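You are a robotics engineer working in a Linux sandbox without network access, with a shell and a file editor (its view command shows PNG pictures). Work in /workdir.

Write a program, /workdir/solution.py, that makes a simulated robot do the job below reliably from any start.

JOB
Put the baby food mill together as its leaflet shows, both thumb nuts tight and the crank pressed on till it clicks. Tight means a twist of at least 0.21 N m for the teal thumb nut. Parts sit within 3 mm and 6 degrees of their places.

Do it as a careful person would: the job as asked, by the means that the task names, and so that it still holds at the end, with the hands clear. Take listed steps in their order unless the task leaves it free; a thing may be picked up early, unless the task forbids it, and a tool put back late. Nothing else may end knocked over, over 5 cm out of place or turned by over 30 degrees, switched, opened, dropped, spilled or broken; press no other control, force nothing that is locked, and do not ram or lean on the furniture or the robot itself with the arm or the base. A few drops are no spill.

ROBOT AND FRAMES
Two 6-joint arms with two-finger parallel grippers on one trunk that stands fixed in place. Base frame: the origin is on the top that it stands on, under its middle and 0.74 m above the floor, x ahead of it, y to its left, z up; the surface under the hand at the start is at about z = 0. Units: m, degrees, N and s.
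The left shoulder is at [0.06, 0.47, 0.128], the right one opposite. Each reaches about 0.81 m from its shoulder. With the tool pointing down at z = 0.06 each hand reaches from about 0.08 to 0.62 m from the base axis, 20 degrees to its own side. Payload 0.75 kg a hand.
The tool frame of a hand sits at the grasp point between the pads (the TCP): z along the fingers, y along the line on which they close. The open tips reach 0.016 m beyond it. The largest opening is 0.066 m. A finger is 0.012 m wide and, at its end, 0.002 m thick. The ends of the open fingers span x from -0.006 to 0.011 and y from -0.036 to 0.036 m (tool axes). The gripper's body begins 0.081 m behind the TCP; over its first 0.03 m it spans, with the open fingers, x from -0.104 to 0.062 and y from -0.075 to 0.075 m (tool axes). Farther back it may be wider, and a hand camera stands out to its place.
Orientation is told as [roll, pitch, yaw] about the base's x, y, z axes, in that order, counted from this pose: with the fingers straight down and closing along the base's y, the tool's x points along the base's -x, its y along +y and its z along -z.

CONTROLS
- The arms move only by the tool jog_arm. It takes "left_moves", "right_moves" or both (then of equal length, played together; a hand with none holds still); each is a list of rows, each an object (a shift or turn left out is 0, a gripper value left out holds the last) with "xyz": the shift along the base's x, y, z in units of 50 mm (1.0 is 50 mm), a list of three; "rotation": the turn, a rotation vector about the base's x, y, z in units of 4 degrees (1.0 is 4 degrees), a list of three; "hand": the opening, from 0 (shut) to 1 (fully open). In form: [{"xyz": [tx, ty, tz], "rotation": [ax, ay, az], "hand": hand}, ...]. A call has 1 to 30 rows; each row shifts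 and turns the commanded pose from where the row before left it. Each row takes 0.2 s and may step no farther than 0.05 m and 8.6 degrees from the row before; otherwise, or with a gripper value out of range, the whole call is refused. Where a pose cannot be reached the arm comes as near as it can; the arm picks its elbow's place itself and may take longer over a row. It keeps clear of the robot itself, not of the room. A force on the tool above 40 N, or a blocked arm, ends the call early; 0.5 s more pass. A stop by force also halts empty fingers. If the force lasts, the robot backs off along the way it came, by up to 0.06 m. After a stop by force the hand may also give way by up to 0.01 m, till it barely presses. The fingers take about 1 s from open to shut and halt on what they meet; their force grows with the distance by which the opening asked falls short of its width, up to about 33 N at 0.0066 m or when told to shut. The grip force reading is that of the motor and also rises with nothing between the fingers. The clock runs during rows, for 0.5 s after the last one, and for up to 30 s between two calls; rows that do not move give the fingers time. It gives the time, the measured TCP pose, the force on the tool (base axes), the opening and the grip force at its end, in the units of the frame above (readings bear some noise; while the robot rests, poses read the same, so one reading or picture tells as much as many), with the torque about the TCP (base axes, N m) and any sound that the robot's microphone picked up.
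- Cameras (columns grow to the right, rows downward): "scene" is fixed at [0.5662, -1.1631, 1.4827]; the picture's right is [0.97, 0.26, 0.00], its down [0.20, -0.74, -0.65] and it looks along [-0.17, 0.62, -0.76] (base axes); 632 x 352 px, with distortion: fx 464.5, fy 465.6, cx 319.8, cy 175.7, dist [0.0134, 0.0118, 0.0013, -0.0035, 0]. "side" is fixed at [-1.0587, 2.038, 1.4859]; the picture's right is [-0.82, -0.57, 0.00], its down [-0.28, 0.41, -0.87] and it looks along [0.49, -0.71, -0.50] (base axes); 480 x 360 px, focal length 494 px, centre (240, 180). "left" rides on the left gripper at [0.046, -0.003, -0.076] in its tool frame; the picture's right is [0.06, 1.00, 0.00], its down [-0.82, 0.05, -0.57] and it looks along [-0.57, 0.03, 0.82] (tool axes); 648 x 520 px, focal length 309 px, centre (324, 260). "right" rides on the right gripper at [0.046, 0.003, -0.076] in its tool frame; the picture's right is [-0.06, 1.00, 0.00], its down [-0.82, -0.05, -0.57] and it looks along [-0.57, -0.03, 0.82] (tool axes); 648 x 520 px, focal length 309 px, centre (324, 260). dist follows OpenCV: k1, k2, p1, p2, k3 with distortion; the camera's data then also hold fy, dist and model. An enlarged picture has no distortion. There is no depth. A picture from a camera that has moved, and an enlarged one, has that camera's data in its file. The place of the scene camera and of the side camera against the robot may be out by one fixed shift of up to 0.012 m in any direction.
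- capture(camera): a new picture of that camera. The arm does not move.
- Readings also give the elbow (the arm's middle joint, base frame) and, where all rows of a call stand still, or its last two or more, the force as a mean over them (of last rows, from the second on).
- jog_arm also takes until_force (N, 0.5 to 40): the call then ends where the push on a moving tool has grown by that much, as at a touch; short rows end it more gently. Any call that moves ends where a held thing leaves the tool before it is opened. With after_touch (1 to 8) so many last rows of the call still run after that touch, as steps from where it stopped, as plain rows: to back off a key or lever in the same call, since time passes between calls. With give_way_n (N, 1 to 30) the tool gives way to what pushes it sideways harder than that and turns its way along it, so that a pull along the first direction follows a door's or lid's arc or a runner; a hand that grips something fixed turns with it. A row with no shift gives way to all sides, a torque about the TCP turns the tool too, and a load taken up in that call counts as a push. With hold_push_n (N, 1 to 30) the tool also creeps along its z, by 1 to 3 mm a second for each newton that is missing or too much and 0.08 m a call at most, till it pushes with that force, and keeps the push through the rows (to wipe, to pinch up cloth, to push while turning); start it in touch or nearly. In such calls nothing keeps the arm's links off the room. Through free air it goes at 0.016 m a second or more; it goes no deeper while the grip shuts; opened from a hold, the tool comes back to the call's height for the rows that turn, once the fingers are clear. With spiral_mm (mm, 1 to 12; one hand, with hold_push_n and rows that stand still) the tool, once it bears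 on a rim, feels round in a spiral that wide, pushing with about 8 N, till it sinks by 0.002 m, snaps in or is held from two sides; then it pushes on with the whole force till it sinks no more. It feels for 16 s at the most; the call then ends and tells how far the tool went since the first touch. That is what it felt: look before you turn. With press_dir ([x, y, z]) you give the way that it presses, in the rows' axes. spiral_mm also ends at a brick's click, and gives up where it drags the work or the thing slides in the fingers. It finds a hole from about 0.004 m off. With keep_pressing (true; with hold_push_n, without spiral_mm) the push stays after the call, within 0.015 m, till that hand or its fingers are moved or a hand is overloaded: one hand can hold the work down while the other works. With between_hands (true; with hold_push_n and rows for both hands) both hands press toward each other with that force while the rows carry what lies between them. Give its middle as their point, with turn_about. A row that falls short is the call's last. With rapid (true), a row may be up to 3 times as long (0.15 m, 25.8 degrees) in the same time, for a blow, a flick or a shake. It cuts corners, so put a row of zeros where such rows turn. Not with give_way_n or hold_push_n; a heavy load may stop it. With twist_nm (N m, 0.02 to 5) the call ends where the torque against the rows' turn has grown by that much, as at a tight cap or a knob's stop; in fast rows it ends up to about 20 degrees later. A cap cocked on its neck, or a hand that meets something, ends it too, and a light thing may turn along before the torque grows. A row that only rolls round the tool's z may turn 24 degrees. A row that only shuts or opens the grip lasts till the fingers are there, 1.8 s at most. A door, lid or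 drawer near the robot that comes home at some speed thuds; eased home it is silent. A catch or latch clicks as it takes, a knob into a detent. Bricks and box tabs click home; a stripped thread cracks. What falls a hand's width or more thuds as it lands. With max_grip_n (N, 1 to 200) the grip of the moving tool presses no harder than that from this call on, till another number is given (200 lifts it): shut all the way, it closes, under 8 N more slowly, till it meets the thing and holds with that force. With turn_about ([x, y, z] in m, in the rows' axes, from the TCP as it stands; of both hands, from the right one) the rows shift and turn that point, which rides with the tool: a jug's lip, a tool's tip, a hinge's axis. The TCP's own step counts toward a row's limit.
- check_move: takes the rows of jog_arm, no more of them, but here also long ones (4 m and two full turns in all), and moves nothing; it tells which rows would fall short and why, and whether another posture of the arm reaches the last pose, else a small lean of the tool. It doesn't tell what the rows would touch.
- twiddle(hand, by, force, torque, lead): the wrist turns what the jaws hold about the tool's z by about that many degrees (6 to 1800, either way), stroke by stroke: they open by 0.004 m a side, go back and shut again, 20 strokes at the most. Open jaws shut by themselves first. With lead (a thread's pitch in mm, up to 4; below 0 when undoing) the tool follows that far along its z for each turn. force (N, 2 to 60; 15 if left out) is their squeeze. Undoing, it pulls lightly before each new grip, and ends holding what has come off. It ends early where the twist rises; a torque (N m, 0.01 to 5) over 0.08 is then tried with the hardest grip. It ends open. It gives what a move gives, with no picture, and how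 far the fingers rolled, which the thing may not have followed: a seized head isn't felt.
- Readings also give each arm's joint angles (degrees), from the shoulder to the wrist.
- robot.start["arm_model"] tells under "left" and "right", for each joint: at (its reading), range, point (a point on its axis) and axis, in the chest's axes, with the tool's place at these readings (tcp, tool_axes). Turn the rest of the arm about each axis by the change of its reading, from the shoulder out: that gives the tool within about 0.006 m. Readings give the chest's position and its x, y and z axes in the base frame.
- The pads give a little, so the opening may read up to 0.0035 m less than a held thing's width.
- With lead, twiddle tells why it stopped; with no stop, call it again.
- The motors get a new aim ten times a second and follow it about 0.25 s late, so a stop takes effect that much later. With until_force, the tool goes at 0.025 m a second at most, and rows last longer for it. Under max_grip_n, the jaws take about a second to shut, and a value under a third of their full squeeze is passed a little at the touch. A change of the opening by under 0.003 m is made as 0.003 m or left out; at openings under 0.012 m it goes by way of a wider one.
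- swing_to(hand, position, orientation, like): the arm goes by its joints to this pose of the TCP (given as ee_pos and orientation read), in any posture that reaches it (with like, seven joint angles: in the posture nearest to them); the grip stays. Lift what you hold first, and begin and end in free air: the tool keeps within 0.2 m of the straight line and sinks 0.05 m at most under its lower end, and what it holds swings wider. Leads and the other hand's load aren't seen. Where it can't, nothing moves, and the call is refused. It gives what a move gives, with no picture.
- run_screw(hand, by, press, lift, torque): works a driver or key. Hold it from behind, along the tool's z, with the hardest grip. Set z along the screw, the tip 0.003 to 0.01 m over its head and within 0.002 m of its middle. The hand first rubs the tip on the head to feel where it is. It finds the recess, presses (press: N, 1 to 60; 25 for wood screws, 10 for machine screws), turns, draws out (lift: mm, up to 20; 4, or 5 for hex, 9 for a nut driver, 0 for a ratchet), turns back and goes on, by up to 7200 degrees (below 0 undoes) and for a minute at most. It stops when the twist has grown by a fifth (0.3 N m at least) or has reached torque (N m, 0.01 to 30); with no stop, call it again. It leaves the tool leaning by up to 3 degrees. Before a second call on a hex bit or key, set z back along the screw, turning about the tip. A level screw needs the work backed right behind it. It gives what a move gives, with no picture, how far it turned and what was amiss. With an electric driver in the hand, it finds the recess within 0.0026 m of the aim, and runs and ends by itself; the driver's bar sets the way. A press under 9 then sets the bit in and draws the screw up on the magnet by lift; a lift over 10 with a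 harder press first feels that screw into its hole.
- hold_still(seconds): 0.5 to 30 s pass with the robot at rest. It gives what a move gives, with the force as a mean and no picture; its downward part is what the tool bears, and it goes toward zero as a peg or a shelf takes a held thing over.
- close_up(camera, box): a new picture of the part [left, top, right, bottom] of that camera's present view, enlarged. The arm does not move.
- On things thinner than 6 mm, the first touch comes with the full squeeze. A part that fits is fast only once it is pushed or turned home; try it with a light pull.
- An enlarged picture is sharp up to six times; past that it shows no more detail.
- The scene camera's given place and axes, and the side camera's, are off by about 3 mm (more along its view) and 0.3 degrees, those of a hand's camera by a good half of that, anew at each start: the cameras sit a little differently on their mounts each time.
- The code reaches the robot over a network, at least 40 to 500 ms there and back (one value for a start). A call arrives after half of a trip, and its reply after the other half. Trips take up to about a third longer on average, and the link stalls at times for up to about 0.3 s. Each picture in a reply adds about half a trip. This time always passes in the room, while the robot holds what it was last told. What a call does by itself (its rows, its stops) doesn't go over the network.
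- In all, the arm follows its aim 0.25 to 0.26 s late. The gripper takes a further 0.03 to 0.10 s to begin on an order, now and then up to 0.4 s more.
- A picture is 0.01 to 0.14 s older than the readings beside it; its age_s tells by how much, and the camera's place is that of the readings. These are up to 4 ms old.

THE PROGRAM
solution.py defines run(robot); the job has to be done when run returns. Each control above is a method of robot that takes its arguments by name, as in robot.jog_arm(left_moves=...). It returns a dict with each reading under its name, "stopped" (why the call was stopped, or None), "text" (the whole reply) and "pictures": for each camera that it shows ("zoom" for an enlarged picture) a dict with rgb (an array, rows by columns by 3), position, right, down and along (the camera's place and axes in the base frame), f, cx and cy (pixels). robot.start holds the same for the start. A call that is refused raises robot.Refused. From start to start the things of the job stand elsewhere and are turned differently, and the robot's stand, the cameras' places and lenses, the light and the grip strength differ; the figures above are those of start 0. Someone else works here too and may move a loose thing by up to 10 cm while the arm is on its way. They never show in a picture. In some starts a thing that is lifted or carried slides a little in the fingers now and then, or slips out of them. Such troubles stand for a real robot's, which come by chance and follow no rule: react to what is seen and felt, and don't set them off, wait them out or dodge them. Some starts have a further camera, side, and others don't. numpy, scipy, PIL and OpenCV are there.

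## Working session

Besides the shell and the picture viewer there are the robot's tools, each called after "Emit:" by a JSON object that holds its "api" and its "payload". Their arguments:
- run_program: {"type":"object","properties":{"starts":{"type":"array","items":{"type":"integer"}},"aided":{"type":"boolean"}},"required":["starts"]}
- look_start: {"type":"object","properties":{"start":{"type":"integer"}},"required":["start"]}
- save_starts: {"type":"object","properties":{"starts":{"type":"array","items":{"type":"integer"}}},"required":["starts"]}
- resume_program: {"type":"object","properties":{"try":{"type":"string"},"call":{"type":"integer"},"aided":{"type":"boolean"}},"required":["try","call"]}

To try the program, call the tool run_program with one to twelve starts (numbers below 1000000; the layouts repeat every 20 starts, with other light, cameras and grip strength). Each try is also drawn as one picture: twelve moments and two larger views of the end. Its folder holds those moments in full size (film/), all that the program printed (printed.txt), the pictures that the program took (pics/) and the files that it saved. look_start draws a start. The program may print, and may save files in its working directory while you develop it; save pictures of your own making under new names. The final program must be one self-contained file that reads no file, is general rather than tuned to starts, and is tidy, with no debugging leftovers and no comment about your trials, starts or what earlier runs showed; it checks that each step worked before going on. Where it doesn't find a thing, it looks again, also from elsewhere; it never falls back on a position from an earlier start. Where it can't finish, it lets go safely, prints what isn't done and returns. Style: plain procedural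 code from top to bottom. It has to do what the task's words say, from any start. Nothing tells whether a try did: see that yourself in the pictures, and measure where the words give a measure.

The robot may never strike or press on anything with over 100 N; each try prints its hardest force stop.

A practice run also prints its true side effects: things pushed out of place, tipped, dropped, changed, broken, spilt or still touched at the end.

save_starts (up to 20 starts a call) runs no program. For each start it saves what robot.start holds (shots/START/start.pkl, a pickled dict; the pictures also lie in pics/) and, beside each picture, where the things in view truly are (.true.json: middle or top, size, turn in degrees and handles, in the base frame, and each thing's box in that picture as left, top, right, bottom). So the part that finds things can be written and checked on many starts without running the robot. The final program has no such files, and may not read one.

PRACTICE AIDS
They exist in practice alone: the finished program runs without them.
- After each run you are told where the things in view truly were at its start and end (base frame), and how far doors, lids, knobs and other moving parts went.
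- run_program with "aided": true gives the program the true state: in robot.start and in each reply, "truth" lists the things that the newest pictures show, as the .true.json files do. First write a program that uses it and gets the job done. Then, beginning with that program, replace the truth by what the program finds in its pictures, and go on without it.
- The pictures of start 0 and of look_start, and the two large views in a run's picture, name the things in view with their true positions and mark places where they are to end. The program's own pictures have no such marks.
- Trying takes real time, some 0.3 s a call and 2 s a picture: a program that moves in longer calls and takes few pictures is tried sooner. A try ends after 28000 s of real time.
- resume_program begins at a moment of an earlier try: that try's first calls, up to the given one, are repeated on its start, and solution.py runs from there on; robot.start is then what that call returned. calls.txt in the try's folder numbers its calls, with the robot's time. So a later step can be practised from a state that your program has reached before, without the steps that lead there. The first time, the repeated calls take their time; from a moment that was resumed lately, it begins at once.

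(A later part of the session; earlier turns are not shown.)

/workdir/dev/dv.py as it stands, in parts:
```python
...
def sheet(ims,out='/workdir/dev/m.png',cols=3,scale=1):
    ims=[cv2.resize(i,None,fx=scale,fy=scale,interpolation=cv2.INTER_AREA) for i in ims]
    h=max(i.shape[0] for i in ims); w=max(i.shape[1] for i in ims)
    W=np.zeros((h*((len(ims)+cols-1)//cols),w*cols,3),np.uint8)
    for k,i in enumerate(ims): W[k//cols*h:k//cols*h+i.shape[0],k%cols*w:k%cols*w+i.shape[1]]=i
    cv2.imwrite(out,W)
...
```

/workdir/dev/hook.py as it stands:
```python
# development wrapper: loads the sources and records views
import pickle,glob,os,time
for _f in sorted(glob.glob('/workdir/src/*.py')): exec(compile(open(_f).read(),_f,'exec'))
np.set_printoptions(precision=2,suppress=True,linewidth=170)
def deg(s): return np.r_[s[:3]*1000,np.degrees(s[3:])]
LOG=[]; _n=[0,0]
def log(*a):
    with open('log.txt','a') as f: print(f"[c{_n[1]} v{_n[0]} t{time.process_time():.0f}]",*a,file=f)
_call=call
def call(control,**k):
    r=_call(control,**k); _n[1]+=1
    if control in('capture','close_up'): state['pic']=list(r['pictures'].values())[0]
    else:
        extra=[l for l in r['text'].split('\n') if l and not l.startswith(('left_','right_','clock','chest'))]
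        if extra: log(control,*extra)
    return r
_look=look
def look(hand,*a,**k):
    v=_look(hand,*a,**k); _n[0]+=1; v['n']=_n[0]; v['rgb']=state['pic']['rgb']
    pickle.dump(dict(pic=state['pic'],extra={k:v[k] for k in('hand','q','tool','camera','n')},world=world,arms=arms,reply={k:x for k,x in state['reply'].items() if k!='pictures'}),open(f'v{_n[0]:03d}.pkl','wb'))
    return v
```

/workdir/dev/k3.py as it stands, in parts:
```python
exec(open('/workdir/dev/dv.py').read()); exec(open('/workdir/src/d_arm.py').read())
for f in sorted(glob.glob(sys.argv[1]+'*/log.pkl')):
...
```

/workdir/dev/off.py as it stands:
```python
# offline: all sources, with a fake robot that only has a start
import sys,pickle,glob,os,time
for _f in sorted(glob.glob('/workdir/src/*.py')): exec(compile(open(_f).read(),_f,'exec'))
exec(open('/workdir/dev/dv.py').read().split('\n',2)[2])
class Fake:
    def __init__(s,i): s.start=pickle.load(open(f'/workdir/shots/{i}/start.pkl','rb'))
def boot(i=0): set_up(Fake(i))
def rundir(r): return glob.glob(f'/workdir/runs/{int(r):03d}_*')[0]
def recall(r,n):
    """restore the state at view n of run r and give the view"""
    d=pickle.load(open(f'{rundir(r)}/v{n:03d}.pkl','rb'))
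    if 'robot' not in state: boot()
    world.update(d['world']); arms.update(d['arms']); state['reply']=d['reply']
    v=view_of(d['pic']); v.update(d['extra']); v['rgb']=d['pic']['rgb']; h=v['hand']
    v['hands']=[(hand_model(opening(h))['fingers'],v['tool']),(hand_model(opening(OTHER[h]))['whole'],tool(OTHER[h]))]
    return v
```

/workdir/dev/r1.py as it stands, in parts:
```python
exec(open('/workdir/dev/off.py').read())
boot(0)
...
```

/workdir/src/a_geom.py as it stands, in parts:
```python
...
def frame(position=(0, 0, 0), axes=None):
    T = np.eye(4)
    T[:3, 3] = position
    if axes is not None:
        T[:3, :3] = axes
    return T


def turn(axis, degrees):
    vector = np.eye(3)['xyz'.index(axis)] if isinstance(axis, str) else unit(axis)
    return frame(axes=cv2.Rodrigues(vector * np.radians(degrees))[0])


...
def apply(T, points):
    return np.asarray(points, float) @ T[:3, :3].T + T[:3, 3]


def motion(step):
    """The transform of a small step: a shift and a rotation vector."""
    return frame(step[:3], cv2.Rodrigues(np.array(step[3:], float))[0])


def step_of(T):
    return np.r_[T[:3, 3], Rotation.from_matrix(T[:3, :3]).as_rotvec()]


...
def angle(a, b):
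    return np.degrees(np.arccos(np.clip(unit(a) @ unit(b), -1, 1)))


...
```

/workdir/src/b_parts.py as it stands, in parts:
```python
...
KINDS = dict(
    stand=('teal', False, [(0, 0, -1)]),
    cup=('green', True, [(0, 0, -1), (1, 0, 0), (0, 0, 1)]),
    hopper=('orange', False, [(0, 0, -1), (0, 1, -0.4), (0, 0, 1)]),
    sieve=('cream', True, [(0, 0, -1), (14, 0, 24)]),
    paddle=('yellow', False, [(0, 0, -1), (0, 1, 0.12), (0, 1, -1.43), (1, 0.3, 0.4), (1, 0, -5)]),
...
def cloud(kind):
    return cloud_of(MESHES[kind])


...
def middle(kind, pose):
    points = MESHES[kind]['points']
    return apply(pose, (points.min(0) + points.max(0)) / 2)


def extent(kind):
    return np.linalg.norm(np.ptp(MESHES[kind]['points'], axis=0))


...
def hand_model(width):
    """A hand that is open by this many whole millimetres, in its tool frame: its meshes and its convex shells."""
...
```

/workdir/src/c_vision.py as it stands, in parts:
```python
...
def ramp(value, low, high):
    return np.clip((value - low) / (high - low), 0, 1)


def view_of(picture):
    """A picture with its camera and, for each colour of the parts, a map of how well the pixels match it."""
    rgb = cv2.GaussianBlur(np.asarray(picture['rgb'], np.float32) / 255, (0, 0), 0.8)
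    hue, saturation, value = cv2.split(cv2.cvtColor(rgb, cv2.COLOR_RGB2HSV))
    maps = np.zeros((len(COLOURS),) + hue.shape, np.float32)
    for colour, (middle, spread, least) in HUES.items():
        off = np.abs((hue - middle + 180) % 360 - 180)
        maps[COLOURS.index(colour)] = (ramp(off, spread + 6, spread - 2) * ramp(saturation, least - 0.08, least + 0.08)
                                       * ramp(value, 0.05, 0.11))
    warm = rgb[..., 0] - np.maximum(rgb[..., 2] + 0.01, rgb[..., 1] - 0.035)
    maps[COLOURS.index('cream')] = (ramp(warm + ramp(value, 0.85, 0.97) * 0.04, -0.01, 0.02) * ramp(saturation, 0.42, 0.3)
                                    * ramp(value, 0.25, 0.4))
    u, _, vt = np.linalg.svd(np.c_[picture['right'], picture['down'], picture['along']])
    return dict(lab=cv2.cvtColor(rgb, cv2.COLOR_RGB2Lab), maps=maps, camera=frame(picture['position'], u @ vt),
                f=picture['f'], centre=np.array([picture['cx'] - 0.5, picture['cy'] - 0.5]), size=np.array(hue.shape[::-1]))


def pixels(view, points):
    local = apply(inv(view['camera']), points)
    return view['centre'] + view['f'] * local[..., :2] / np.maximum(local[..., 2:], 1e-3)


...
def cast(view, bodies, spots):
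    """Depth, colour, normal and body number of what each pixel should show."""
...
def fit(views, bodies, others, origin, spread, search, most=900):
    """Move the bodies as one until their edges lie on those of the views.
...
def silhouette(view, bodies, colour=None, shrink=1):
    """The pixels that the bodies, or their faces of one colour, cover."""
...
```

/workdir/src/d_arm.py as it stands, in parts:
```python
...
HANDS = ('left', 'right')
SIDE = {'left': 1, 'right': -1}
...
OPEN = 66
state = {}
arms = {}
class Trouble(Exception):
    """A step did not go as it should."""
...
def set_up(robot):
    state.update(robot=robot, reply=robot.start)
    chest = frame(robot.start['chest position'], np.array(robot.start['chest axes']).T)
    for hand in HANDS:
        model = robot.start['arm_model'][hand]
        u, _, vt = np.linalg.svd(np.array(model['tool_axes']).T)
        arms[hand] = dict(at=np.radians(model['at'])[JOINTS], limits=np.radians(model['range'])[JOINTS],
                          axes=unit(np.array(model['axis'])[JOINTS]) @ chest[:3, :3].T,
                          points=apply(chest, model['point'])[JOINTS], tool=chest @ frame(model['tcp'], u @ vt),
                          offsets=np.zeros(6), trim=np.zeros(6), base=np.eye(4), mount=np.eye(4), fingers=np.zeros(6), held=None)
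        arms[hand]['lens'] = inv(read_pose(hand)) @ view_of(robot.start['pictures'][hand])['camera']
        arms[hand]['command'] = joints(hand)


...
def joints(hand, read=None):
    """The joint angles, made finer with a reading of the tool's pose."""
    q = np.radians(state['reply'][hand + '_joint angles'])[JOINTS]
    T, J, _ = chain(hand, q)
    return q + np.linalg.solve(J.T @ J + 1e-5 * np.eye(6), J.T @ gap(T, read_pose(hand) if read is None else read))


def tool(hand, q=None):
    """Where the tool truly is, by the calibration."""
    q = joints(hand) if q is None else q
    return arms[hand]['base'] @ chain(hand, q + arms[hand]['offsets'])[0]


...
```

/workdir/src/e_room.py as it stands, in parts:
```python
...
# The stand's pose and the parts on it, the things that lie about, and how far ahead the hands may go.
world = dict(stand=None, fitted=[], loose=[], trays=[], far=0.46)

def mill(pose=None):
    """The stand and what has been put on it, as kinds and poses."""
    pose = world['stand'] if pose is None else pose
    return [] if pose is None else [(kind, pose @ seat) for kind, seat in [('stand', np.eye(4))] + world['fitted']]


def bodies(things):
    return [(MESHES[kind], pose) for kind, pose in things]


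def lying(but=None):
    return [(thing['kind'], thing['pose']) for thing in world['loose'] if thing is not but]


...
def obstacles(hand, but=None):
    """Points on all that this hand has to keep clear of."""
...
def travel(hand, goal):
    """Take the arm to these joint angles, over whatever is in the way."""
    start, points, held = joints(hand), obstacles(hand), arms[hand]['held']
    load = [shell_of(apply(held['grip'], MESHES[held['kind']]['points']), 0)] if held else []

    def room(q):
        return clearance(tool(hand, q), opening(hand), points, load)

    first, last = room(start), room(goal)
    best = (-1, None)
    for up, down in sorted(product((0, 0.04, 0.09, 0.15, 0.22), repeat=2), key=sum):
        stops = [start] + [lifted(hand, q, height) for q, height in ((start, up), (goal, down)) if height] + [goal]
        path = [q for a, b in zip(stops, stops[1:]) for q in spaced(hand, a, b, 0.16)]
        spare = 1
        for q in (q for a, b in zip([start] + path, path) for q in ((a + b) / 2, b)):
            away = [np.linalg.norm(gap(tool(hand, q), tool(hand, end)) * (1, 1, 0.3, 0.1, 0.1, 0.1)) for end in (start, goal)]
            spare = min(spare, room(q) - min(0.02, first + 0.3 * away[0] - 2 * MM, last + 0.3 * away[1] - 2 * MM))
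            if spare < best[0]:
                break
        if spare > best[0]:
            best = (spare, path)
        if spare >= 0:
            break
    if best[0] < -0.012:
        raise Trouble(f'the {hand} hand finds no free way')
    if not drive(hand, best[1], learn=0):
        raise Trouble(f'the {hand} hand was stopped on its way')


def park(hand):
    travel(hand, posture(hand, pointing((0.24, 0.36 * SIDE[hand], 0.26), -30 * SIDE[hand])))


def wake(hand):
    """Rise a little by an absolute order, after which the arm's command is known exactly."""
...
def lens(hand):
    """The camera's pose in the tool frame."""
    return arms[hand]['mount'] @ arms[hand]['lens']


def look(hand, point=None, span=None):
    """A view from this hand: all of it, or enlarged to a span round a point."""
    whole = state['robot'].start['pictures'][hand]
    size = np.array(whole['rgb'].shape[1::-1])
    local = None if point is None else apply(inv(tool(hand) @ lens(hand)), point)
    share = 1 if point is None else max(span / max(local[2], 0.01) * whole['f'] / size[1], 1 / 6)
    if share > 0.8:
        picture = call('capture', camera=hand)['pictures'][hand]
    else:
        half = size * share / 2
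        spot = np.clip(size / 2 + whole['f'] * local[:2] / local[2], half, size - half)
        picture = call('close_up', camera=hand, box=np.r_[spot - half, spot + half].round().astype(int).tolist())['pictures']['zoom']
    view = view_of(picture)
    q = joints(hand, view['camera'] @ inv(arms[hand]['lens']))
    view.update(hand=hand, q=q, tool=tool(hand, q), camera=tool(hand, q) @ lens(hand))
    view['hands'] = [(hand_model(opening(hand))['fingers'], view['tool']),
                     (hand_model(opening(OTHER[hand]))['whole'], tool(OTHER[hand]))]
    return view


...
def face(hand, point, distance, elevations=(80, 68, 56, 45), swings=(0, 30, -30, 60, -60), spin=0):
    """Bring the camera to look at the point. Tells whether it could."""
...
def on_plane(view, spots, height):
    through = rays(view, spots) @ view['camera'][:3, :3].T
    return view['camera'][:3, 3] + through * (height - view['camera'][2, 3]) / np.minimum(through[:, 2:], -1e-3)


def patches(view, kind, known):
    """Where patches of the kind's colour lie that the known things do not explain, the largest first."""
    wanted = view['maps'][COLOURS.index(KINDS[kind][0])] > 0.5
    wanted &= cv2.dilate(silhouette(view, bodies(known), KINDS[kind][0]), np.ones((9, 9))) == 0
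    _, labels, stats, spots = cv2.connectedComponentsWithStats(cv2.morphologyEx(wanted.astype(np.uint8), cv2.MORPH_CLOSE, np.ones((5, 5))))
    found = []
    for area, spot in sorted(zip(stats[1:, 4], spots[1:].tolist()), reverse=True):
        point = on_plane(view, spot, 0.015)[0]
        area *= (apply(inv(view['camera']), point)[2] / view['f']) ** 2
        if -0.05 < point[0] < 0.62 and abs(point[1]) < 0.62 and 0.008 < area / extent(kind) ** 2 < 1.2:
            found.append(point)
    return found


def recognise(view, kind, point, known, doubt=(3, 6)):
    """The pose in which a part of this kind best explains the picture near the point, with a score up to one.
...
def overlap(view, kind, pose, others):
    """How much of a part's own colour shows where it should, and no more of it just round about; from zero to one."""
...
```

View /workdir/dev/m.png

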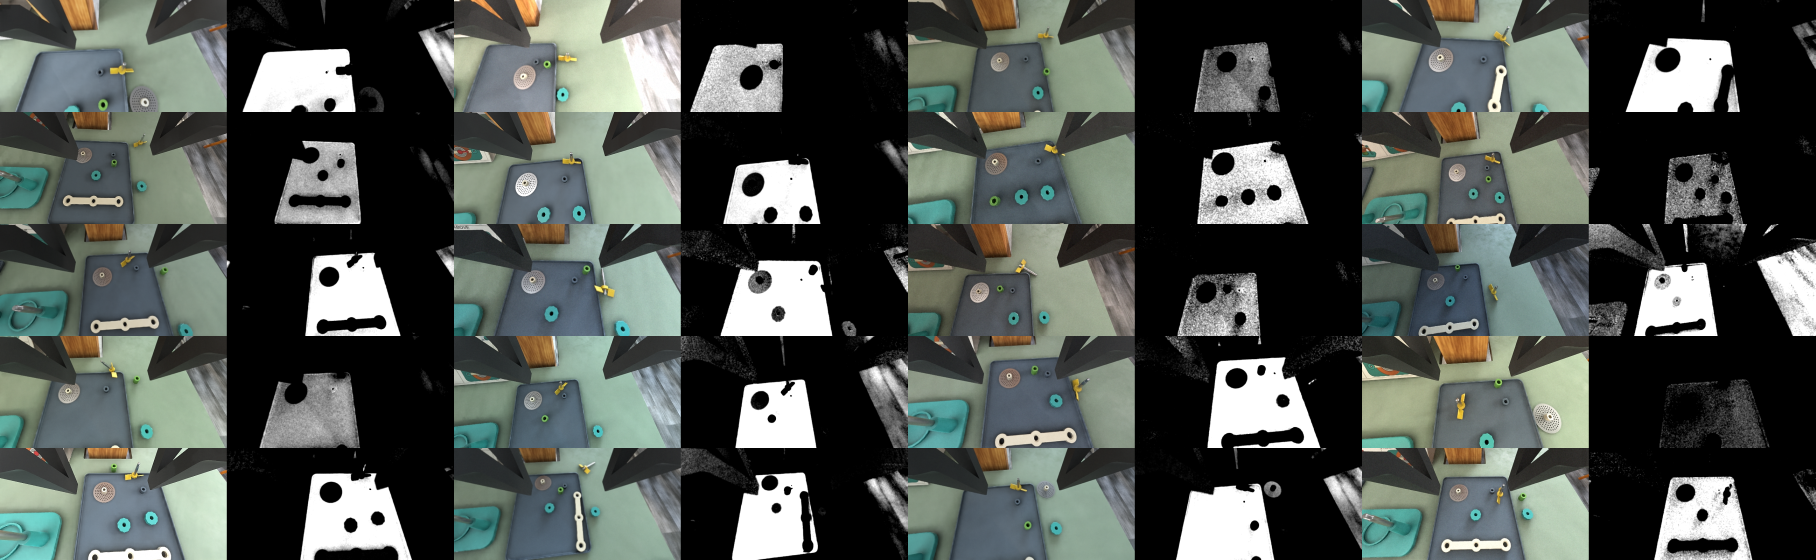

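```bash
cd /workdir; cat > dev/r2.py <<'E'
exec(open('/workdir/dev/off.py').read())
ims=[];T={}
for i in range(20):
  for h in ('right','left'):
    p=Fake(i).start['pictures'][h]
    rgb=cv2.GaussianBlur(np.asarray(p['rgb'],np.float32)/255,(0,0),1.5)
    g=rgb[:260].reshape(-1,3); g=g[(g.max(1)<0.95)&(g.max(1)>0.3)&(g.min(1)/g.max(1)>0.65)]
    k=g[:,1]/(g[:,0]+g[:,2]); t=np.median(g[k>np.percentile(k,80)],0); T[i,h]=t
    print(i,h,t,t/t[1],end=' | ' if h=='right' else '\n')
A=np.array([t/t[1] for t in T.values()]); print(A.mean(0).round(3),A.std(0).round(3))
for i in range(20):
    p=dict(Fake(i).start['pictures']['right']); t=T[i,'right']; p['rgb']=np.clip(p['rgb']*A.mean(0)/(t/t[1]),0,255).astype(np.uint8)
    v=view_of(p); m=v['maps'][COLOURS.index('cream')]
    ims.append(np.hstack([p['rgb'][::-1,::-1,::-1][200:],np.repeat((m*255).astype(np.uint8)[::-1,::-1,None][200:],3,2)]))
sheet(ims,cols=4,scale=0.35)
E
python dev/r2.py
```

```text
0 right [0.59 0.66 0.59] [0.89 1.   0.88] | 0 left [0.47 0.54 0.46] [0.87 1.   0.86]
1 right [0.77 0.83 0.71] [0.94 1.   0.85] | 1 left [0.5  0.55 0.46] [0.91 1.   0.84]
2 right [0.45 0.49 0.39] [0.92 1.   0.8 ] | 2 left [0.44 0.48 0.38] [0.93 1.   0.79]
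3 right [0.59 0.67 0.59] [0.89 1.   0.89] | 3 left [0.37 0.44 0.39] [0.84 1.   0.9 ]
4 right [0.43 0.47 0.39] [0.91 1.   0.83] | 4 left [0.41 0.47 0.4 ] [0.88 1.   0.85]
5 right [0.54 0.59 0.51] [0.91 1.   0.86] | 5 left [0.46 0.5  0.41] [0.92 1.   0.83]
6 right [0.49 0.55 0.46] [0.89 1.   0.84] | 6 left [0.35 0.4  0.34] [0.87 1.   0.84]
7 right [0.51 0.53 0.43] [0.96 1.   0.81] | 7 left [0.6  0.64 0.51] [0.94 1.   0.8 ]
8 right [0.39 0.43 0.37] [0.9  1.   0.84] | 8 left [0.45 0.51 0.43] [0.89 1.   0.85]
9 right [0.47 0.53 0.48] [0.87 1.   0.89] | 9 left [0.42 0.49 0.44] [0.85 1.   0.89]
10 right [0.44 0.45 0.36] [0.98 1.   0.81] | 10 left [0.5  0.56 0.46] [0.9  1.   0.83]
11 right [0.33 0.39 0.36] [0.85 1.   0.93] | 11 left [0.4  0.48 0.42] [0.84 1.   0.88]
12 right [0.55 0.63 0.52] [0.88 1.   0.84] | 12 left [0.51 0.56 0.45] [0.92 1.   0.81]
13 right [0.46 0.55 0.47] [0.85 1.   0.86] | 13 left [0.36 0.4  0.33] [0.89 1.   0.81]
14 right [0.47 0.52 0.46] [0.91 1.   0.88] | 14 left [0.37 0.42 0.37] [0.88 1.   0.88]
15 right [0.61 0.65 0.51] [0.95 1.   0.79] | 15 left [0.49 0.54 0.43] [0.89 1.   0.79]
16 right [0.63 0.68 0.59] [0.92 1.   0.87] | 16 left [0.59 0.64 0.54] [0.92 1.   0.84]
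17 right [0.43 0.5  0.43] [0.87 1.   0.87] | 17 left [0.41 0.47 0.42] [0.87 1.   0.88]
18 right [0.54 0.64 0.57] [0.85 1.   0.9 ] | 18 left [0.45 0.52 0.44] [0.86 1.   0.84]
19 right [0.53 0.57 0.48] [0.92 1.   0.84] | 19 left [0.45 0.53 0.46] [0.84 1.   0.87]
[0.89 1.   0.85] [0.03 0.   0.03]
```

View /workdir/dev/m.png

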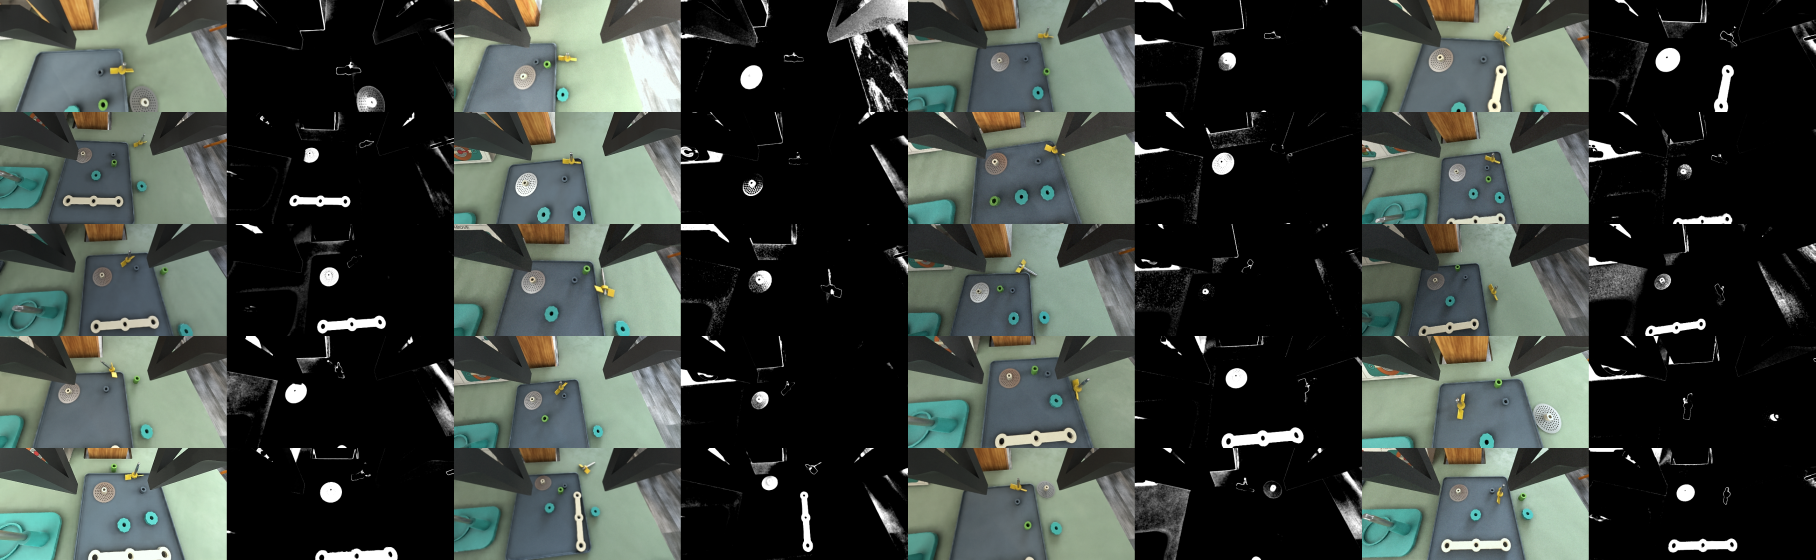

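```bash
cd /workdir; python - <<'E'
import re
def sub(f,a,b,c=1):
    s=open(f).read(); assert a in s,(f,a); open(f,'w').write(s.replace(a,b,c))
sub('src/c_vision.py','''def view_of(picture):
    """A picture with its camera and, for each colour of the parts, a map of how well the pixels match it."""
    rgb = cv2.GaussianBlur(np.asarray(picture['rgb'], np.float32) / 255, (0, 0), 0.8)
''','''def view_of(picture, gains=(1, 1, 1)):
    """A picture with its camera and, for each colour of the parts, a map of how well the pixels match it."""
    raw = cv2.GaussianBlur(np.asarray(picture['rgb'], np.float32) / 255, (0, 0), 0.8)
    rgb = np.minimum(raw * (1 + (np.float32(gains) - 1) * ramp(raw.min(2, keepdims=True), 0.97, 0.8)), 1)
''')
sub('src/c_vision.py','''    u, _, vt = np.linalg.svd(np.c_[picture['right']''','''    red, green, blue = cv2.split(cv2.GaussianBlur(rgb, (0, 0), 1.2) + 0.02)
    maps[COLOURS.index('tray')] = ramp(blue / green, 0.97, 1.03) * ramp(blue / red, 1.02, 1.08) * ramp(saturation, 0.45, 0.35)
    maps[COLOURS.index('steel')] = (ramp(red / green, 0.93, 0.97) * ramp(blue / red, 1.08, 1.03) * ramp(saturation, 0.45, 0.35)
                                    * ramp(value, 0.2, 0.3))
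    u, _, vt = np.linalg.svd(np.c_[picture['right']''')
sub('src/c_vision.py',"return dict(lab=cv2","return dict(raw=raw, lab=cv2")
sub('src/c_vision.py',"maps=maps, camera=frame(picture['position'], u @ vt),\n                f=","maps=maps, camera=frame(picture['position'], u @ vt),\n                f=")
sub('src/b_parts.py',"sieve=('cream', True","sieve=('steel', True")
sub('src/d_arm.py',"offsets=np.zeros(6), trim=np.zeros(6), base=np.eye(4), mount=np.eye(4), fingers=np.zeros(6), held=None)",
"offsets=np.zeros(6), footing=np.eye(4), base=np.eye(4), mount=np.eye(4), fingers=np.zeros(6),\n                          trim=np.zeros(6), gains=np.ones(3), held=None)")
sub('src/e_room.py',"    view = view_of(picture)\n","    view = view_of(picture, arms[hand]['gains'])\n")
sub('src/e_room.py','''    start, points, held = joints(hand), obstacles(hand), arms[hand]['held']
''','''    arms[hand]['base'] = arms[hand]['footing']
    start, points, held = joints(hand), obstacles(hand), arms[hand]['held']
''')
sub('src/e_room.py','''    wanted &= cv2.dilate(silhouette(view, bodies(known), KINDS[kind][0]), np.ones((9, 9))) == 0
''','''    wanted &= cv2.dilate(silhouette(view, bodies(known), KINDS[kind][0]) | silhouette(view, view['hands']), np.ones((9, 9))) == 0
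''')
sub('src/e_room.py','''        if -0.05 < point[0] < 0.62 and abs(point[1]) < 0.62 and 0.008 < area / extent(kind) ** 2 < 1.2:
            found.append(point)
''','''        behind = world['stand'] is not None and np.all(point[:2] - world['stand'][:2, 3] > (0.2, -0.11))
        if -0.1 < point[0] < 0.62 and abs(point[1]) < 0.62 and not behind and 0.012 < area / extent(kind) ** 2 < 1.2:
            found.append(point)
''')
sub('dev/hook.py',"if l and not l.startswith(('left_','right_','clock','chest'))]","if l and not l.startswith(('left_','right_','clock','chest')) and 'allow a turn' not in l]")
sub('dev/off.py',"v=view_of(d['pic']);","v=view_of(d['pic'],arms[d['extra']['hand']].get('gains',(1,1,1)));")
E
cat > src/f_survey.py <<'E'


# ---------------------------------------------------------------- calibration

TABLE = np.array([0.89, 1.0, 0.85])


def balance(hand, view):
    """Set the camera's white balance by the pale green of the table."""
    spots = np.mgrid[:view['size'][0]:4, :view['size'][1]:4].reshape(2, -1).T
    colours = view['raw'][spots[:, 1], spots[:, 0]]
    near = np.linalg.norm(on_plane(view, spots, 0) - (0.25, 0, 0), axis=1) < 0.24
    colours = colours[near & (colours.max(1) < 0.95) & (colours.max(1) > 0.25) & (colours.min(1) > 0.65 * colours.max(1))]
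    if len(colours) > 200:
        greenness = colours[:, 1] / (colours[:, 0] + colours[:, 2])
        table = np.median(colours[greenness > np.percentile(greenness, 60)], 0)
        arms[hand]['gains'] = np.clip(TABLE * table[1] / table, 0.85, 1.15)


def find_stand(hand, swing):
    """The first sight of the stand, with a camera whose place is only roughly known."""
    for x, y in ((0.28, 0.04), (0.28, 0.2), (0.28, -0.12), (0.16, 0.04), (0.38, 0.04)):
        if face(hand, (x, y, 0.03), 0.4, (66, 56, 46), (swing, 0)):
            view = look(hand)
            for point in patches(view, 'stand', [])[:2]:
                score, pose = recognise(view, 'stand', point, [], (20, 6))
                if score > 0.3:
                    return view, pose if pose[1, 0] < 0 else pose @ turn('z', 180)
    raise Trouble('the stand is not to be seen')


def adjust(sightings):
    """Find the joint offsets, the arms' footings and the stand's place that best agree with all sights of the stand."""
    doubt = np.r_[np.radians([2.5] * 6), [3 * MM] * 3, np.radians([0.3] * 3), [0.5 * MM] * 3, np.radians([0.2] * 3)]
    first = world['stand']

    def misses(x):
        world['stand'] = frame((*(first[:2, 3] + x[36:38] * 0.1), 0)) @ turn('z', np.degrees(np.arctan2(first[1, 0], first[0, 0]) + x[38]))
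        for hand, values in zip(HANDS, x[:36].reshape(2, 18) * doubt):
            arms[hand].update(offsets=values[:6], footing=motion(values[6:12]), base=motion(values[6:12]),
                              mount=motion(values[12:] + arms[hand]['fingers']))
        return np.concatenate([x] + [weight @ step_of(inv(world['stand']) @ tool(hand, q) @ lens(hand) @ seen)
                                     for hand, q, seen, weight in sightings])

    misses(least_squares(misses, np.zeros(39), max_nfev=8).x)
    world['far'] = world['stand'][0, 3] + 0.228


def calibrate(hand, earlier):
    """Let the hand look at the stand from several sides, and at its own fingertips. Gives all sightings so far."""
    shifts = []
    for swing in (0, 25, -25):
        sightings = []
        for way in (None, (75, 0, 0), (60, 0, 0), (60, 35, 50), (65, -30, -55), (44, -30, 0), (44, 35, -15)):
            if way is None:
                view, pose = find_stand(hand, swing)
                balance(hand, view)
            elif face(hand, middle('stand', world['stand']) - 0.02 * UP, 0.31, (way[0], way[0] - 12, way[0] - 22), (way[1], way[1] / 2, 0), way[2]):
                view, pose = look(hand), world['stand']
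            else:
                continue
            move = fit([view], [(hand_model(OPEN)['blades'], view['tool'])], [], view['tool'], (3, 3, 3, 0.1, 0.1, 0.1), 6)[0]
            shifts.append(step_of(inv(view['tool']) @ inv(move) @ view['tool'] @ arms[hand]['mount']))
            arms[hand]['fingers'] = np.r_[np.median(shifts, 0)[:3], 0, 0, 0]
            if way:
                pose = fit([view], bodies(mill(pose)), view['hands'], pose, (4, 4, 4, 1, 1, 1), 8)[0] @ pose
            move, share, doubt = fit([view], bodies(mill(pose)), view['hands'], pose, (20, 20, 20, 5, 5, 5), 2)
            if share > 0.5 and (way is None or np.linalg.norm(gap(world['stand'], move @ pose) * (1, 1, 1, 0.2, 0.2, 0.2)) < 0.012):
                doubt += np.diag(np.r_[[0.3 * MM] * 3, np.radians([0.1] * 3)] ** 2)
                sightings.append((hand, view['q'], inv(view['camera']) @ move @ pose, np.linalg.cholesky(np.linalg.inv(doubt)).T))
                world['stand'] = world['stand'] if earlier or way else pose
                adjust(earlier + sightings)
            elif way is None:
                break
        if len(sightings) > 3:
            return earlier + sightings
    raise Trouble(f'the {hand} camera does not see the stand well enough')


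# ---------------------------------------------------------------- finding the parts

def sweep(hand, places):
    """Views from above of these places on the table."""
    for x, y in places:
        ahead = -np.degrees(np.arctan2(y - arms[hand]['points'][0, 1], x - arms[hand]['points'][0, 0]))
        if face(hand, (x, y, 0), 0.36, (82, 72, 62, 50), (ahead, ahead / 2, 0)):
            yield look(hand)


def find_tray(hand, views):
    """Note where the tray on this hand's side lies, since its rim is in the fingers' way."""
    cell = 2 * MM
    grid = np.stack(np.meshgrid(np.arange(0.05, 0.6, cell), np.arange(0, 0.55, cell) * SIDE[hand], 6 * MM, indexing='ij'), -1)[:, :, 0]
    votes = np.zeros(grid.shape[:2], np.float32)
    for view in views:
        image = (2 * view['maps'][COLOURS.index('tray')] - 1) * (1 - silhouette(view, view['hands'] + bodies(mill() + lying())))
        votes += cv2.remap(image, pixels(view, grid).astype(np.float32), None, cv2.INTER_LINEAR)
    best = (0.3, None)
    for yaw in range(-20, 21):
        offsets = apply(turn('z', -yaw), np.mgrid[-85:86, -85:86, :1].reshape(3, -1).T * (cell, cell * SIDE[hand], 0))
        inside = np.all(np.abs(offsets[:, :2]) < (0.130, 0.115), 1).reshape(171, 171)
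        _, score, _, (j, i) = cv2.minMaxLoc(cv2.filter2D(np.clip(votes, -1, 1), -1, np.float32(inside / inside.sum()), borderType=cv2.BORDER_CONSTANT))
        best = max(best, (score, frame(grid[i, j] * (1, 1, 0)) @ turn('z', yaw)), key=lambda pair: pair[0])
    if best[1] is not None:
        world['trays'].append((hand + ' tray', best[1]))


def in_plain_view(view, kind, pose):
    spots = pixels(view, apply(pose, cloud(kind)[::len(cloud(kind)) // 40]))
    spots = spots[np.all((spots > 0) & (spots < view['size']), 1)]
    depth = cast(view, view['hands'] + bodies(mill()), spots)[0]
    return np.sum(depth > apply(inv(view['camera']), pose[:3, 3])[2]) > 36


def take_stock(view):
    """Bring the list of loose parts up to date with what the view shows."""
    known = view['hands'] + bodies(mill())
    world['loose'] = [thing for thing in world['loose']
                      if not in_plain_view(view, thing['kind'], thing['pose']) or overlap(view, thing['kind'], thing['pose'], known) > 0.12]
    seen = []
    for kind in world['wanted']:
        for point in patches(view, kind, mill())[:6]:
            score, pose = recognise(view, kind, point, mill())
            if score > 0.25:
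                seen.append(dict(kind=kind, pose=pose, score=score))
    for thing in seen:
        note(thing)


def note(thing):
    """Add a sighting to the loose parts, unless a better one lies in the same place."""
    centre = middle(thing['kind'], thing['pose'])
    rivals = [other for other in world['loose']
              if np.linalg.norm(middle(other['kind'], other['pose']) - centre) < 0.4 * min(extent(thing['kind']), extent(other['kind']))]
    if all(other['score'] < thing['score'] + 0.15 * (other['kind'] == thing['kind']) for other in rivals):
        world['loose'] = [other for other in world['loose'] if not any(other is rival for rival in rivals)] + [thing]


def survey(hand):
    """Look over this hand's side of the table."""
    views = []
    for view in sweep(hand, [(x, 0.28 * SIDE[hand]) for x in (0.13, 0.28, 0.43)]):
        take_stock(view)
        views.append(view)
    return views
E
sed -i "s/world = dict(stand=None, fitted=\[\], loose=\[\], trays=\[\], far=0.46)/world = dict(stand=None, fitted=[], wanted=[], loose=[], trays=[], far=0.46)/" src/e_room.py
cat > solution.py <<'E'
exec(open('/workdir/dev/hook.py').read())
def run(robot):
    set_up(robot)
    for h in HANDS: wake(h)
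    for h in HANDS[::-1]: park(h)
    global adjust
    a=adjust
    def adjust(s):
        h,q,seen,w=s[-1]; before=deg(step_of(inv(world['stand'])@tool(h,q)@lens(h)@seen)); a(s)
        log(h,np.degrees(q).round(),'pred',before,'stand',deg(step_of(world['stand']))); state['s']=s
    world['wanted']=list(KINDS)[1:]
    s=[]
    for h in HANDS:
        s=calibrate(h,s)
        find_tray(h,survey(h)); park(h)
    for h,q,seen,w in state['s']: log(h,deg(step_of(inv(world['stand'])@tool(h,q)@lens(h)@seen)))
    for h in HANDS: log(h,np.degrees(arms[h]['offsets']),deg(step_of(arms[h]['base'])),deg(step_of(arms[h]['mount'])),deg(arms[h]['fingers']),arms[h]['gains'])
    for k,p in world['trays']: log('T',k,deg(step_of(p)))
    for t in sorted(world['loose'],key=lambda t:t['kind']): log('T',t['kind'],round(t['score'],2),(middle(t['kind'],t['pose'])*1000).round(),round(angle(t['pose'][:3,2],UP)))
E
```

```text
(no output)
```

Emit:
{"api": "run_program", "payload": {"starts": [1,9,12,15]}}

```text
start 1: the program ran to its end; ended at 89 s after 46 calls; force stops 0; side effects: none; picture: runs/016_start1/film.png
truly, at the start (base frame, m): food mill stand middle [0.295, 0.02, 0.077], turned -90.0 degrees; green catch cup middle [0.277, 0.432, 0.024], turned -123.0 degrees; orange mill hopper middle [0.385, 0.275, 0.033], turned -90.0 degrees; sieve disc middle [0.367, -0.259, 0.013], turned -88.0 degrees; yellow mill paddle middle [0.413, -0.385, 0.038], turned -96.0 degrees; green spacer sleeve middle [0.396, -0.325, 0.016], turned -18.0 degrees; cream mill bridge middle [0.26, -0.235, 0.01], turned -90.0 degrees; teal thumb nut middle [0.106, -0.264, 0.008], turned 98.0 degrees; teal thumb nut middle [0.321, -0.37, 0.008], turned 167.0 degrees;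 red mill crank middle [0.22, 0.31, 0.017], turned -161.0 degrees; paddle tray middle [0.335, -0.235, 0.01], turned -90.0 degrees; hopper tray middle [0.335, 0.275, 0.01], turned -90.0 degrees; food mill leaflet middle [0.588, 0.139, 0.133], turned -88.0 degrees
truly, at the end (base frame, m): food mill stand middle [0.295, 0.02, 0.077], turned -90.0 degrees; green catch cup middle [0.277, 0.432, 0.024], turned -123.0 degrees; orange mill hopper middle [0.385, 0.275, 0.033], turned -90.0 degrees; sieve disc middle [0.367, -0.259, 0.013], turned -88.0 degrees; yellow mill paddle middle [0.413, -0.385, 0.038], turned -96.0 degrees; green spacer sleeve middle [0.396, -0.325, 0.016], turned -18.0 degrees; cream mill bridge middle [0.26, -0.235, 0.01], turned -90.0 degrees; teal thumb nut middle [0.106, -0.264, 0.008], turned 98.0 degrees; teal thumb nut middle [0.321, -0.37, 0.008], turned 167.0 degrees; red mill crank middle [0.22, 0.31, 0.017], turned -161.0 degrees; hopper tray middle [0.335, 0.275, 0.01], turned -90.0 degrees; paddle tray middle [0.335, -0.235, 0.01], turned -90.0 degrees; food mill leaflet middle [0.588, 0.139, 0.133], turned -88.0 degrees

start 9: the program ran to its end; ended at 92 s after 46 calls; force stops 0; side effects: none; picture: runs/016_start9/film.png
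truly, at the start (base frame, m): food mill stand middle [0.295, 0.07, 0.077], turned -90.0 degrees; green catch cup middle [0.27, 0.27, 0.028], turned -90.0 degrees; orange mill hopper middle [0.385, 0.325, 0.033], turned -90.0 degrees; sieve disc middle [0.405, -0.13, 0.013], turned -90.0 degrees; yellow mill paddle middle [0.407, -0.321, 0.009], turned 80.0 degrees; green spacer sleeve middle [0.433, -0.274, 0.016], turned -55.0 degrees; cream mill bridge middle [0.26, -0.185, 0.01], turned -90.0 degrees; teal thumb nut middle [0.33, -0.185, 0.012], turned -90.0 degrees; teal thumb nut middle [0.301, -0.339, 0.008], turned -59.0 degrees; red mill crank middle [0.279, 0.444, 0.016], turned -107.0 degrees; paddle tray middle [0.335, -0.185, 0.01], turned -90.0 degrees; food mill leaflet middle [0.577, 0.18, 0.133], turned -90.0 degrees; hopper tray middle [0.335, 0.325, 0.01], turned -90.0 degrees
truly, at the end (base frame, m): food mill stand middle [0.295, 0.07, 0.077], turned -90.0 degrees; green catch cup middle [0.27, 0.27, 0.028], turned -90.0 degrees; orange mill hopper middle [0.385, 0.325, 0.033], turned -90.0 degrees; sieve disc middle [0.405, -0.13, 0.013], turned -90.0 degrees; yellow mill paddle middle [0.407, -0.321, 0.009], turned 80.0 degrees; green spacer sleeve middle [0.433, -0.274, 0.016], turned -55.0 degrees; cream mill bridge middle [0.26, -0.185, 0.01], turned -90.0 degrees; teal thumb nut middle [0.33, -0.185, 0.012], turned -90.0 degrees; teal thumb nut middle [0.301, -0.339, 0.008], turned -59.0 degrees; red mill crank middle [0.279, 0.444, 0.016], turned -107.0 degrees; hopper tray middle [0.335, 0.325, 0.01], turned -90.0 degrees; paddle tray middle [0.335, -0.185, 0.01], turned -90.0 degrees; food mill leaflet middle [0.577, 0.18, 0.133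], turned -90.0 degrees

start 12: the program ran to its end; ended at 97 s after 46 calls; force stops 0; side effects: none; picture: runs/016_start12/film.png
truly, at the start (base frame, m): food mill stand middle [0.295, 0.07, 0.077], turned -90.0 degrees; green catch cup middle [0.294, 0.474, 0.024], turned -10.0 degrees; orange mill hopper middle [0.385, 0.325, 0.033], turned -90.0 degrees; sieve disc middle [0.405, -0.13, 0.013], turned -90.0 degrees; yellow mill paddle middle [0.472, -0.249, 0.036], turned 7.0 degrees; green spacer sleeve middle [0.432, -0.337, 0.012], turned 152.0 degrees; cream mill bridge middle [0.26, -0.185, 0.01], turned -90.0 degrees; teal thumb nut middle [0.155, -0.175, 0.008], turned -122.0 degrees; teal thumb nut middle [0.295, -0.337, 0.008], turned -112.0 degrees; red mill crank middle [0.249, 0.386, 0.014], turned 49.0 degrees; paddle tray middle [0.335, -0.185, 0.01], turned -90.0 degrees; food mill leaflet middle [0.594, 0.187, 0.133], turned -92.0 degrees; hopper tray middle [0.335, 0.325, 0.01], turned -90.0 degrees
truly, at the end (base frame, m): food mill stand middle [0.295, 0.07, 0.077], turned -90.0 degrees; green catch cup middle [0.294, 0.474, 0.024], turned -10.0 degrees; orange mill hopper middle [0.385, 0.325, 0.033], turned -90.0 degrees; sieve disc middle [0.405, -0.13, 0.013], turned -90.0 degrees; yellow mill paddle middle [0.472, -0.249, 0.036], turned 7.0 degrees; green spacer sleeve middle [0.432, -0.337, 0.012], turned 152.0 degrees; cream mill bridge middle [0.26, -0.185, 0.01], turned -90.0 degrees; teal thumb nut middle [0.155, -0.175, 0.008], turned -122.0 degrees; teal thumb nut middle [0.295, -0.337, 0.008], turned -112.0 degrees; red mill crank middle [0.249, 0.386, 0.014], turned 49.0 degrees;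 hopper tray middle [0.335, 0.325, 0.01], turned -90.0 degrees; paddle tray middle [0.335, -0.185, 0.01], turned -90.0 degrees; food mill leaflet middle [0.594, 0.187, 0.133], turned -92.0 degrees

start 15: the program ran to its end; ended at 90 s after 46 calls; force stops 0; side effects: none; picture: runs/016_start15/film.png
truly, at the start (base frame, m): food mill stand middle [0.245, 0.02, 0.077], turned -90.0 degrees; green catch cup middle [0.22, 0.22, 0.028], turned -90.0 degrees; orange mill hopper middle [0.364, 0.272, 0.033], turned -84.0 degrees; sieve disc middle [0.317, -0.384, 0.009], turned 75.0 degrees; yellow mill paddle middle [0.353, -0.182, 0.042], turned -8.0 degrees; green spacer sleeve middle [0.402, -0.28, 0.016], turned 117.0 degrees; cream mill bridge middle [0.21, -0.235, 0.01], turned -90.0 degrees; teal thumb nut middle [0.28, -0.235, 0.012], turned -90.0 degrees; teal thumb nut middle [0.056, -0.226, 0.008], turned -27.0 degrees; red mill crank middle [0.18, 0.313, 0.017], turned 152.0 degrees; paddle tray middle [0.285, -0.235, 0.01], turned -90.0 degrees; food mill leaflet middle [0.537, 0.148, 0.133], turned -89.0 degrees; hopper tray middle [0.285, 0.275, 0.01], turned -90.0 degrees
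truly, at the end (base frame, m): food mill stand middle [0.245, 0.02, 0.077], turned -90.0 degrees; green catch cup middle [0.22, 0.22, 0.028], turned -90.0 degrees; orange mill hopper middle [0.364, 0.272, 0.033], turned -84.0 degrees; sieve disc middle [0.317, -0.384, 0.009], turned 75.0 degrees; yellow mill paddle middle [0.353, -0.182, 0.042], turned -8.0 degrees; green spacer sleeve middle [0.402, -0.28, 0.016], turned 117.0 degrees; cream mill bridge middle [0.21, -0.235, 0.01], turned -90.0 degrees; teal thumb nut middle [0.28, -0.235, 0.012], turned -90.0 degrees; teal thumb nut middle [0.056, -0.226, 0.008], turned -27.0 degrees; red mill crank middle [0.18, 0.313, 0.017], turned 152.0 degrees; hopper tray middle [0.285, 0.275, 0.01], turned -90.0 degrees; paddle tray middle [0.285, -0.235, 0.01], turned -90.0 degrees; food mill leaflet middle [0.537, 0.148, 0.133], turned -89.0 degrees
```

```bash
cd /workdir; for s in 1 9 12 15; do echo == $s; grep -v pred runs/016_start$s/log.txt | cut -d']' -f2- | awk '/^ T|\] \[/{print;next}{m=m" "$0} END{}' ; grep -c pred runs/016_start$s/log.txt; tail -1 runs/016_start$s/log.txt | cut -d']' -f1; done; grep -v "pred\| T " runs/016_start12/log.txt | head -14
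```

```text
== 1
 left [ 1.26 -0.02 -0.12 -2.65  1.24 -0.25] [-0.18 -0.5  -1.45  0.02  0.09 -0.01] [ 0.64  1.15  0.24  0.1  -0.02  0.  ] [0.75 1.29 0.25 0.   0.   0.  ] [0.95 1.   1.01]
 right [-0.76  0.05 -0.35  1.06  3.26 -1.76] [ 0.18  0.5  -0.49  0.08  0.05  0.01] [-0.82 -1.09 -0.05  0.08  0.17 -0.01] [-1.15 -0.85 -0.23  0.    0.    0.  ] [0.94 1.   1.  ]
 T left tray [336. 280.   0.   0.   0.   0.]
 T right tray [ 328. -236.    0.    0.    0.    0.]
 T bridge 0.85 [ 253. -236.   11.] 4
 T bridge 0.36 [ 345. -579.   15.] 71
 T crank 0.91 [219. 314.  14.] 86
 T cup 0.86 [275. 437.  23.] 178
 T hopper 0.92 [384. 281.  36.] 2
 T nut 0.87 [  98. -265.   11.] 1
 T nut 0.68 [ 313. -372.    8.] 11
 T paddle 0.64 [ 403. -385.   40.] 2
 T sieve 0.92 [32. 22. 13.] 150
 T sieve 0.36 [147. 481.  13.] 150
 T sieve 0.37 [ 31. -17.  12.] 148
 T sieve 0.96 [ 360. -260.    7.] 157
 T sleeve 0.44 [271. 417.  11.] 88
 T sleeve 0.72 [ 389. -327.   15.] 2
14
[c46 v20 t18
== 9
 left [ 0.68  0.18 -0.05 -2.3  -0.1  -1.08] [-0.   -1.12 -1.71  0.19 -0.16 -0.02] [ 1.02  0.96 -2.74 -0.03  0.1   0.01] [ 0.87  1.14 -2.85  0.    0.    0.  ] [1.04 1.   0.95]
 right [ 0.62  0.04 -0.27 -2.29  0.45 -1.69] [ 0.    1.12 -1.42 -0.03 -0.01  0.02] [ 0.67 -1.51 -4.8   0.05  0.19 -0.01] [ 0.41 -1.59 -4.72  0.    0.    0.  ] [1.01 1.   0.95]
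 T left tray [338. 330.   0.   0.   0.   0.]
 T right tray [ 336. -186.    0.    0.    0.    0.]
 T bridge 0.91 [ 261. -186.   11.] 5
 T bridge 0.41 [ 361. -529.   15.] 76
 T crank 0.89 [281. 450.  12.] 91
 T cup 0.95 [274. 273.  27.] 177
 T hopper 0.82 [387. 330.  39.] 1
 T nut 0.45 [501.  95.  17.] 84
 T nut 0.79 [ 331. -183.    8.] 6
 T nut 0.91 [ 301. -340.   10.] 7
 T paddle 0.29 [ 381. -314.   43.] 12
 T sieve 0.49 [33. 22. 12.] 150
 T sieve 0.55 [147. 485.  14.] 150
 T sieve 0.97 [ 406. -130.   11.] 0
 T sieve 0.28 [512.  -2.  12.] 6
 T sleeve 0.82 [ 434. -275.   14.] 1
14
[c46 v20 t18
== 12
 left [ 0.3  -0.3  -0.54 -0.04  0.28  0.64] [ 0.01 -0.87 -1.31 -0.02  0.39 -0.02] [ 2.    0.01 -1.97 -0.02 -0.1  -0.  ] [ 2.31 -0.04 -1.91  0.    0.    0.  ] [0.96 1.   1.05]
 right [ 0.5   0.24 -0.22 -2.19  0.39  0.88] [-0.01  0.87 -0.2  -0.03  0.04  0.02] [-1.68 -0.49  1.2  -0.05  0.03  0.01] [-1.51 -0.47  1.17  0.    0.    0.  ] [0.99 1.   1.04]
 T left tray [338. 326.   0.   0.   0.   0.]
 T right tray [ 336. -186.    0.    0.    0.    0.]
 T bridge 0.32 [509. 306.  15.] 101
 T bridge 0.87 [ 261. -187.   10.] 5
 T bridge 0.47 [490.  53.  15.] 74
 T crank 0.89 [252. 386.  13.] 94
 T cup 0.89 [296. 473.  25.] 1
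 T hopper 0.95 [387. 326.  36.] 3
 T nut 0.76 [ 156. -176.   11.] 92
 T nut 0.82 [ 296. -340.    8.] 11
 T paddle 0.65 [ 472. -252.   34.] 35
 T sieve 0.83 [34. 22. 13.] 149
 T sieve 0.46 [148. 484.  14.] 148
 T sieve 0.97 [ 406. -131.   11.] 1
 T sleeve 0.86 [ 433. -340.   12.] 1
14
[c46 v20 t17
== 15
 left [-1.2   0.31 -0.57  4.47 -2.42  3.41] [-0.02  1.66 -0.83 -0.1  -0.17  0.04] [ 0.25 -0.36  1.3  -0.14  0.   -0.02] [ 0.22 -0.5   1.46  0.    0.    0.  ] [1.   1.   1.07]
 right [-1.47  0.4   0.28  2.31 -1.35 -1.  ] [ 0.02 -1.66  0.28 -0.09 -0.46 -0.04] [ 2.96 -0.37 -0.72  0.21 -0.16 -0.01] [ 3.18 -0.31 -0.68  0.    0.    0.  ] [0.95 1.   1.06]
 T left tray [292. 266.   0.   0.   0.  -2.]
 T right tray [ 292. -238.    0.    0.    0.    0.]
 T bridge 0.9 [ 216. -237.   10.] 1
 T crank 0.88 [187. 308.  17.] 89
 T cup 0.96 [225. 213.  29.] 0
 T hopper 0.88 [369. 262.  39.] 1
 T nut 0.88 [  62. -225.   10.] 10
 T nut 0.87 [ 287. -237.   11.] 110
 T paddle 0.78 [ 359. -186.   40.] 1
 T sieve 0.31 [ 95. 616.  13.] 147
 T sieve 0.49 [154. 484.  14.] 151
 T sieve 0.32 [ 166. -604.   12.] 151
 T sieve 0.32 [ 259. -608.   13.] 149
 T sieve 0.34 [ 151. -484.   14.] 147
 T sieve 0.3 [ 465. -607.   13.] 153
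 T sieve 0.73 [ 322. -388.    8.] 1
 T sleeve 0.88 [ 409. -285.   14.] 1
14
[c46 v20 t17
[c46 v20 t17] left [ 0.34  0.21 -0.74  0.2  -0.03 -0.04]
[c46 v20 t17] left [-0.12 -0.25  0.26  0.24  0.04  0.08]
[c46 v20 t17] left [-0.29  0.06  0.02  0.02  0.02  0.02]
[c46 v20 t17] left [-0.12  0.36 -0.24  0.17  0.05  0.03]
[c46 v20 t17] left [ 0.19  0.09  0.11 -0.01 -0.07 -0.06]
[c46 v20 t17] left [ 0.01 -0.02 -0.11 -0.14  0.05  0.  ]
[c46 v20 t17] left [ 0.   -0.17  0.24  0.12 -0.05  0.  ]
[c46 v20 t17] right [-0.61  0.16 -0.47  0.07 -0.01  0.26]
[c46 v20 t17] right [-0.09 -0.3   0.32  0.    0.   -0.03]
[c46 v20 t17] right [ 0.37 -0.19  0.09 -0.07 -0.01 -0.13]
[c46 v20 t17] right [ 0.18  0.18 -0.07  0.02 -0.04 -0.01]
[c46 v20 t17] right [ 0.08  0.34 -0.22  0.07 -0.02  0.08]
[c46 v20 t17] right [ 0.02 -0.07  0.08 -0.07 -0.03 -0.1 ]
[c46 v20 t17] right [-0.2  -0.12 -0.03 -0.06  0.17  0.03]
```

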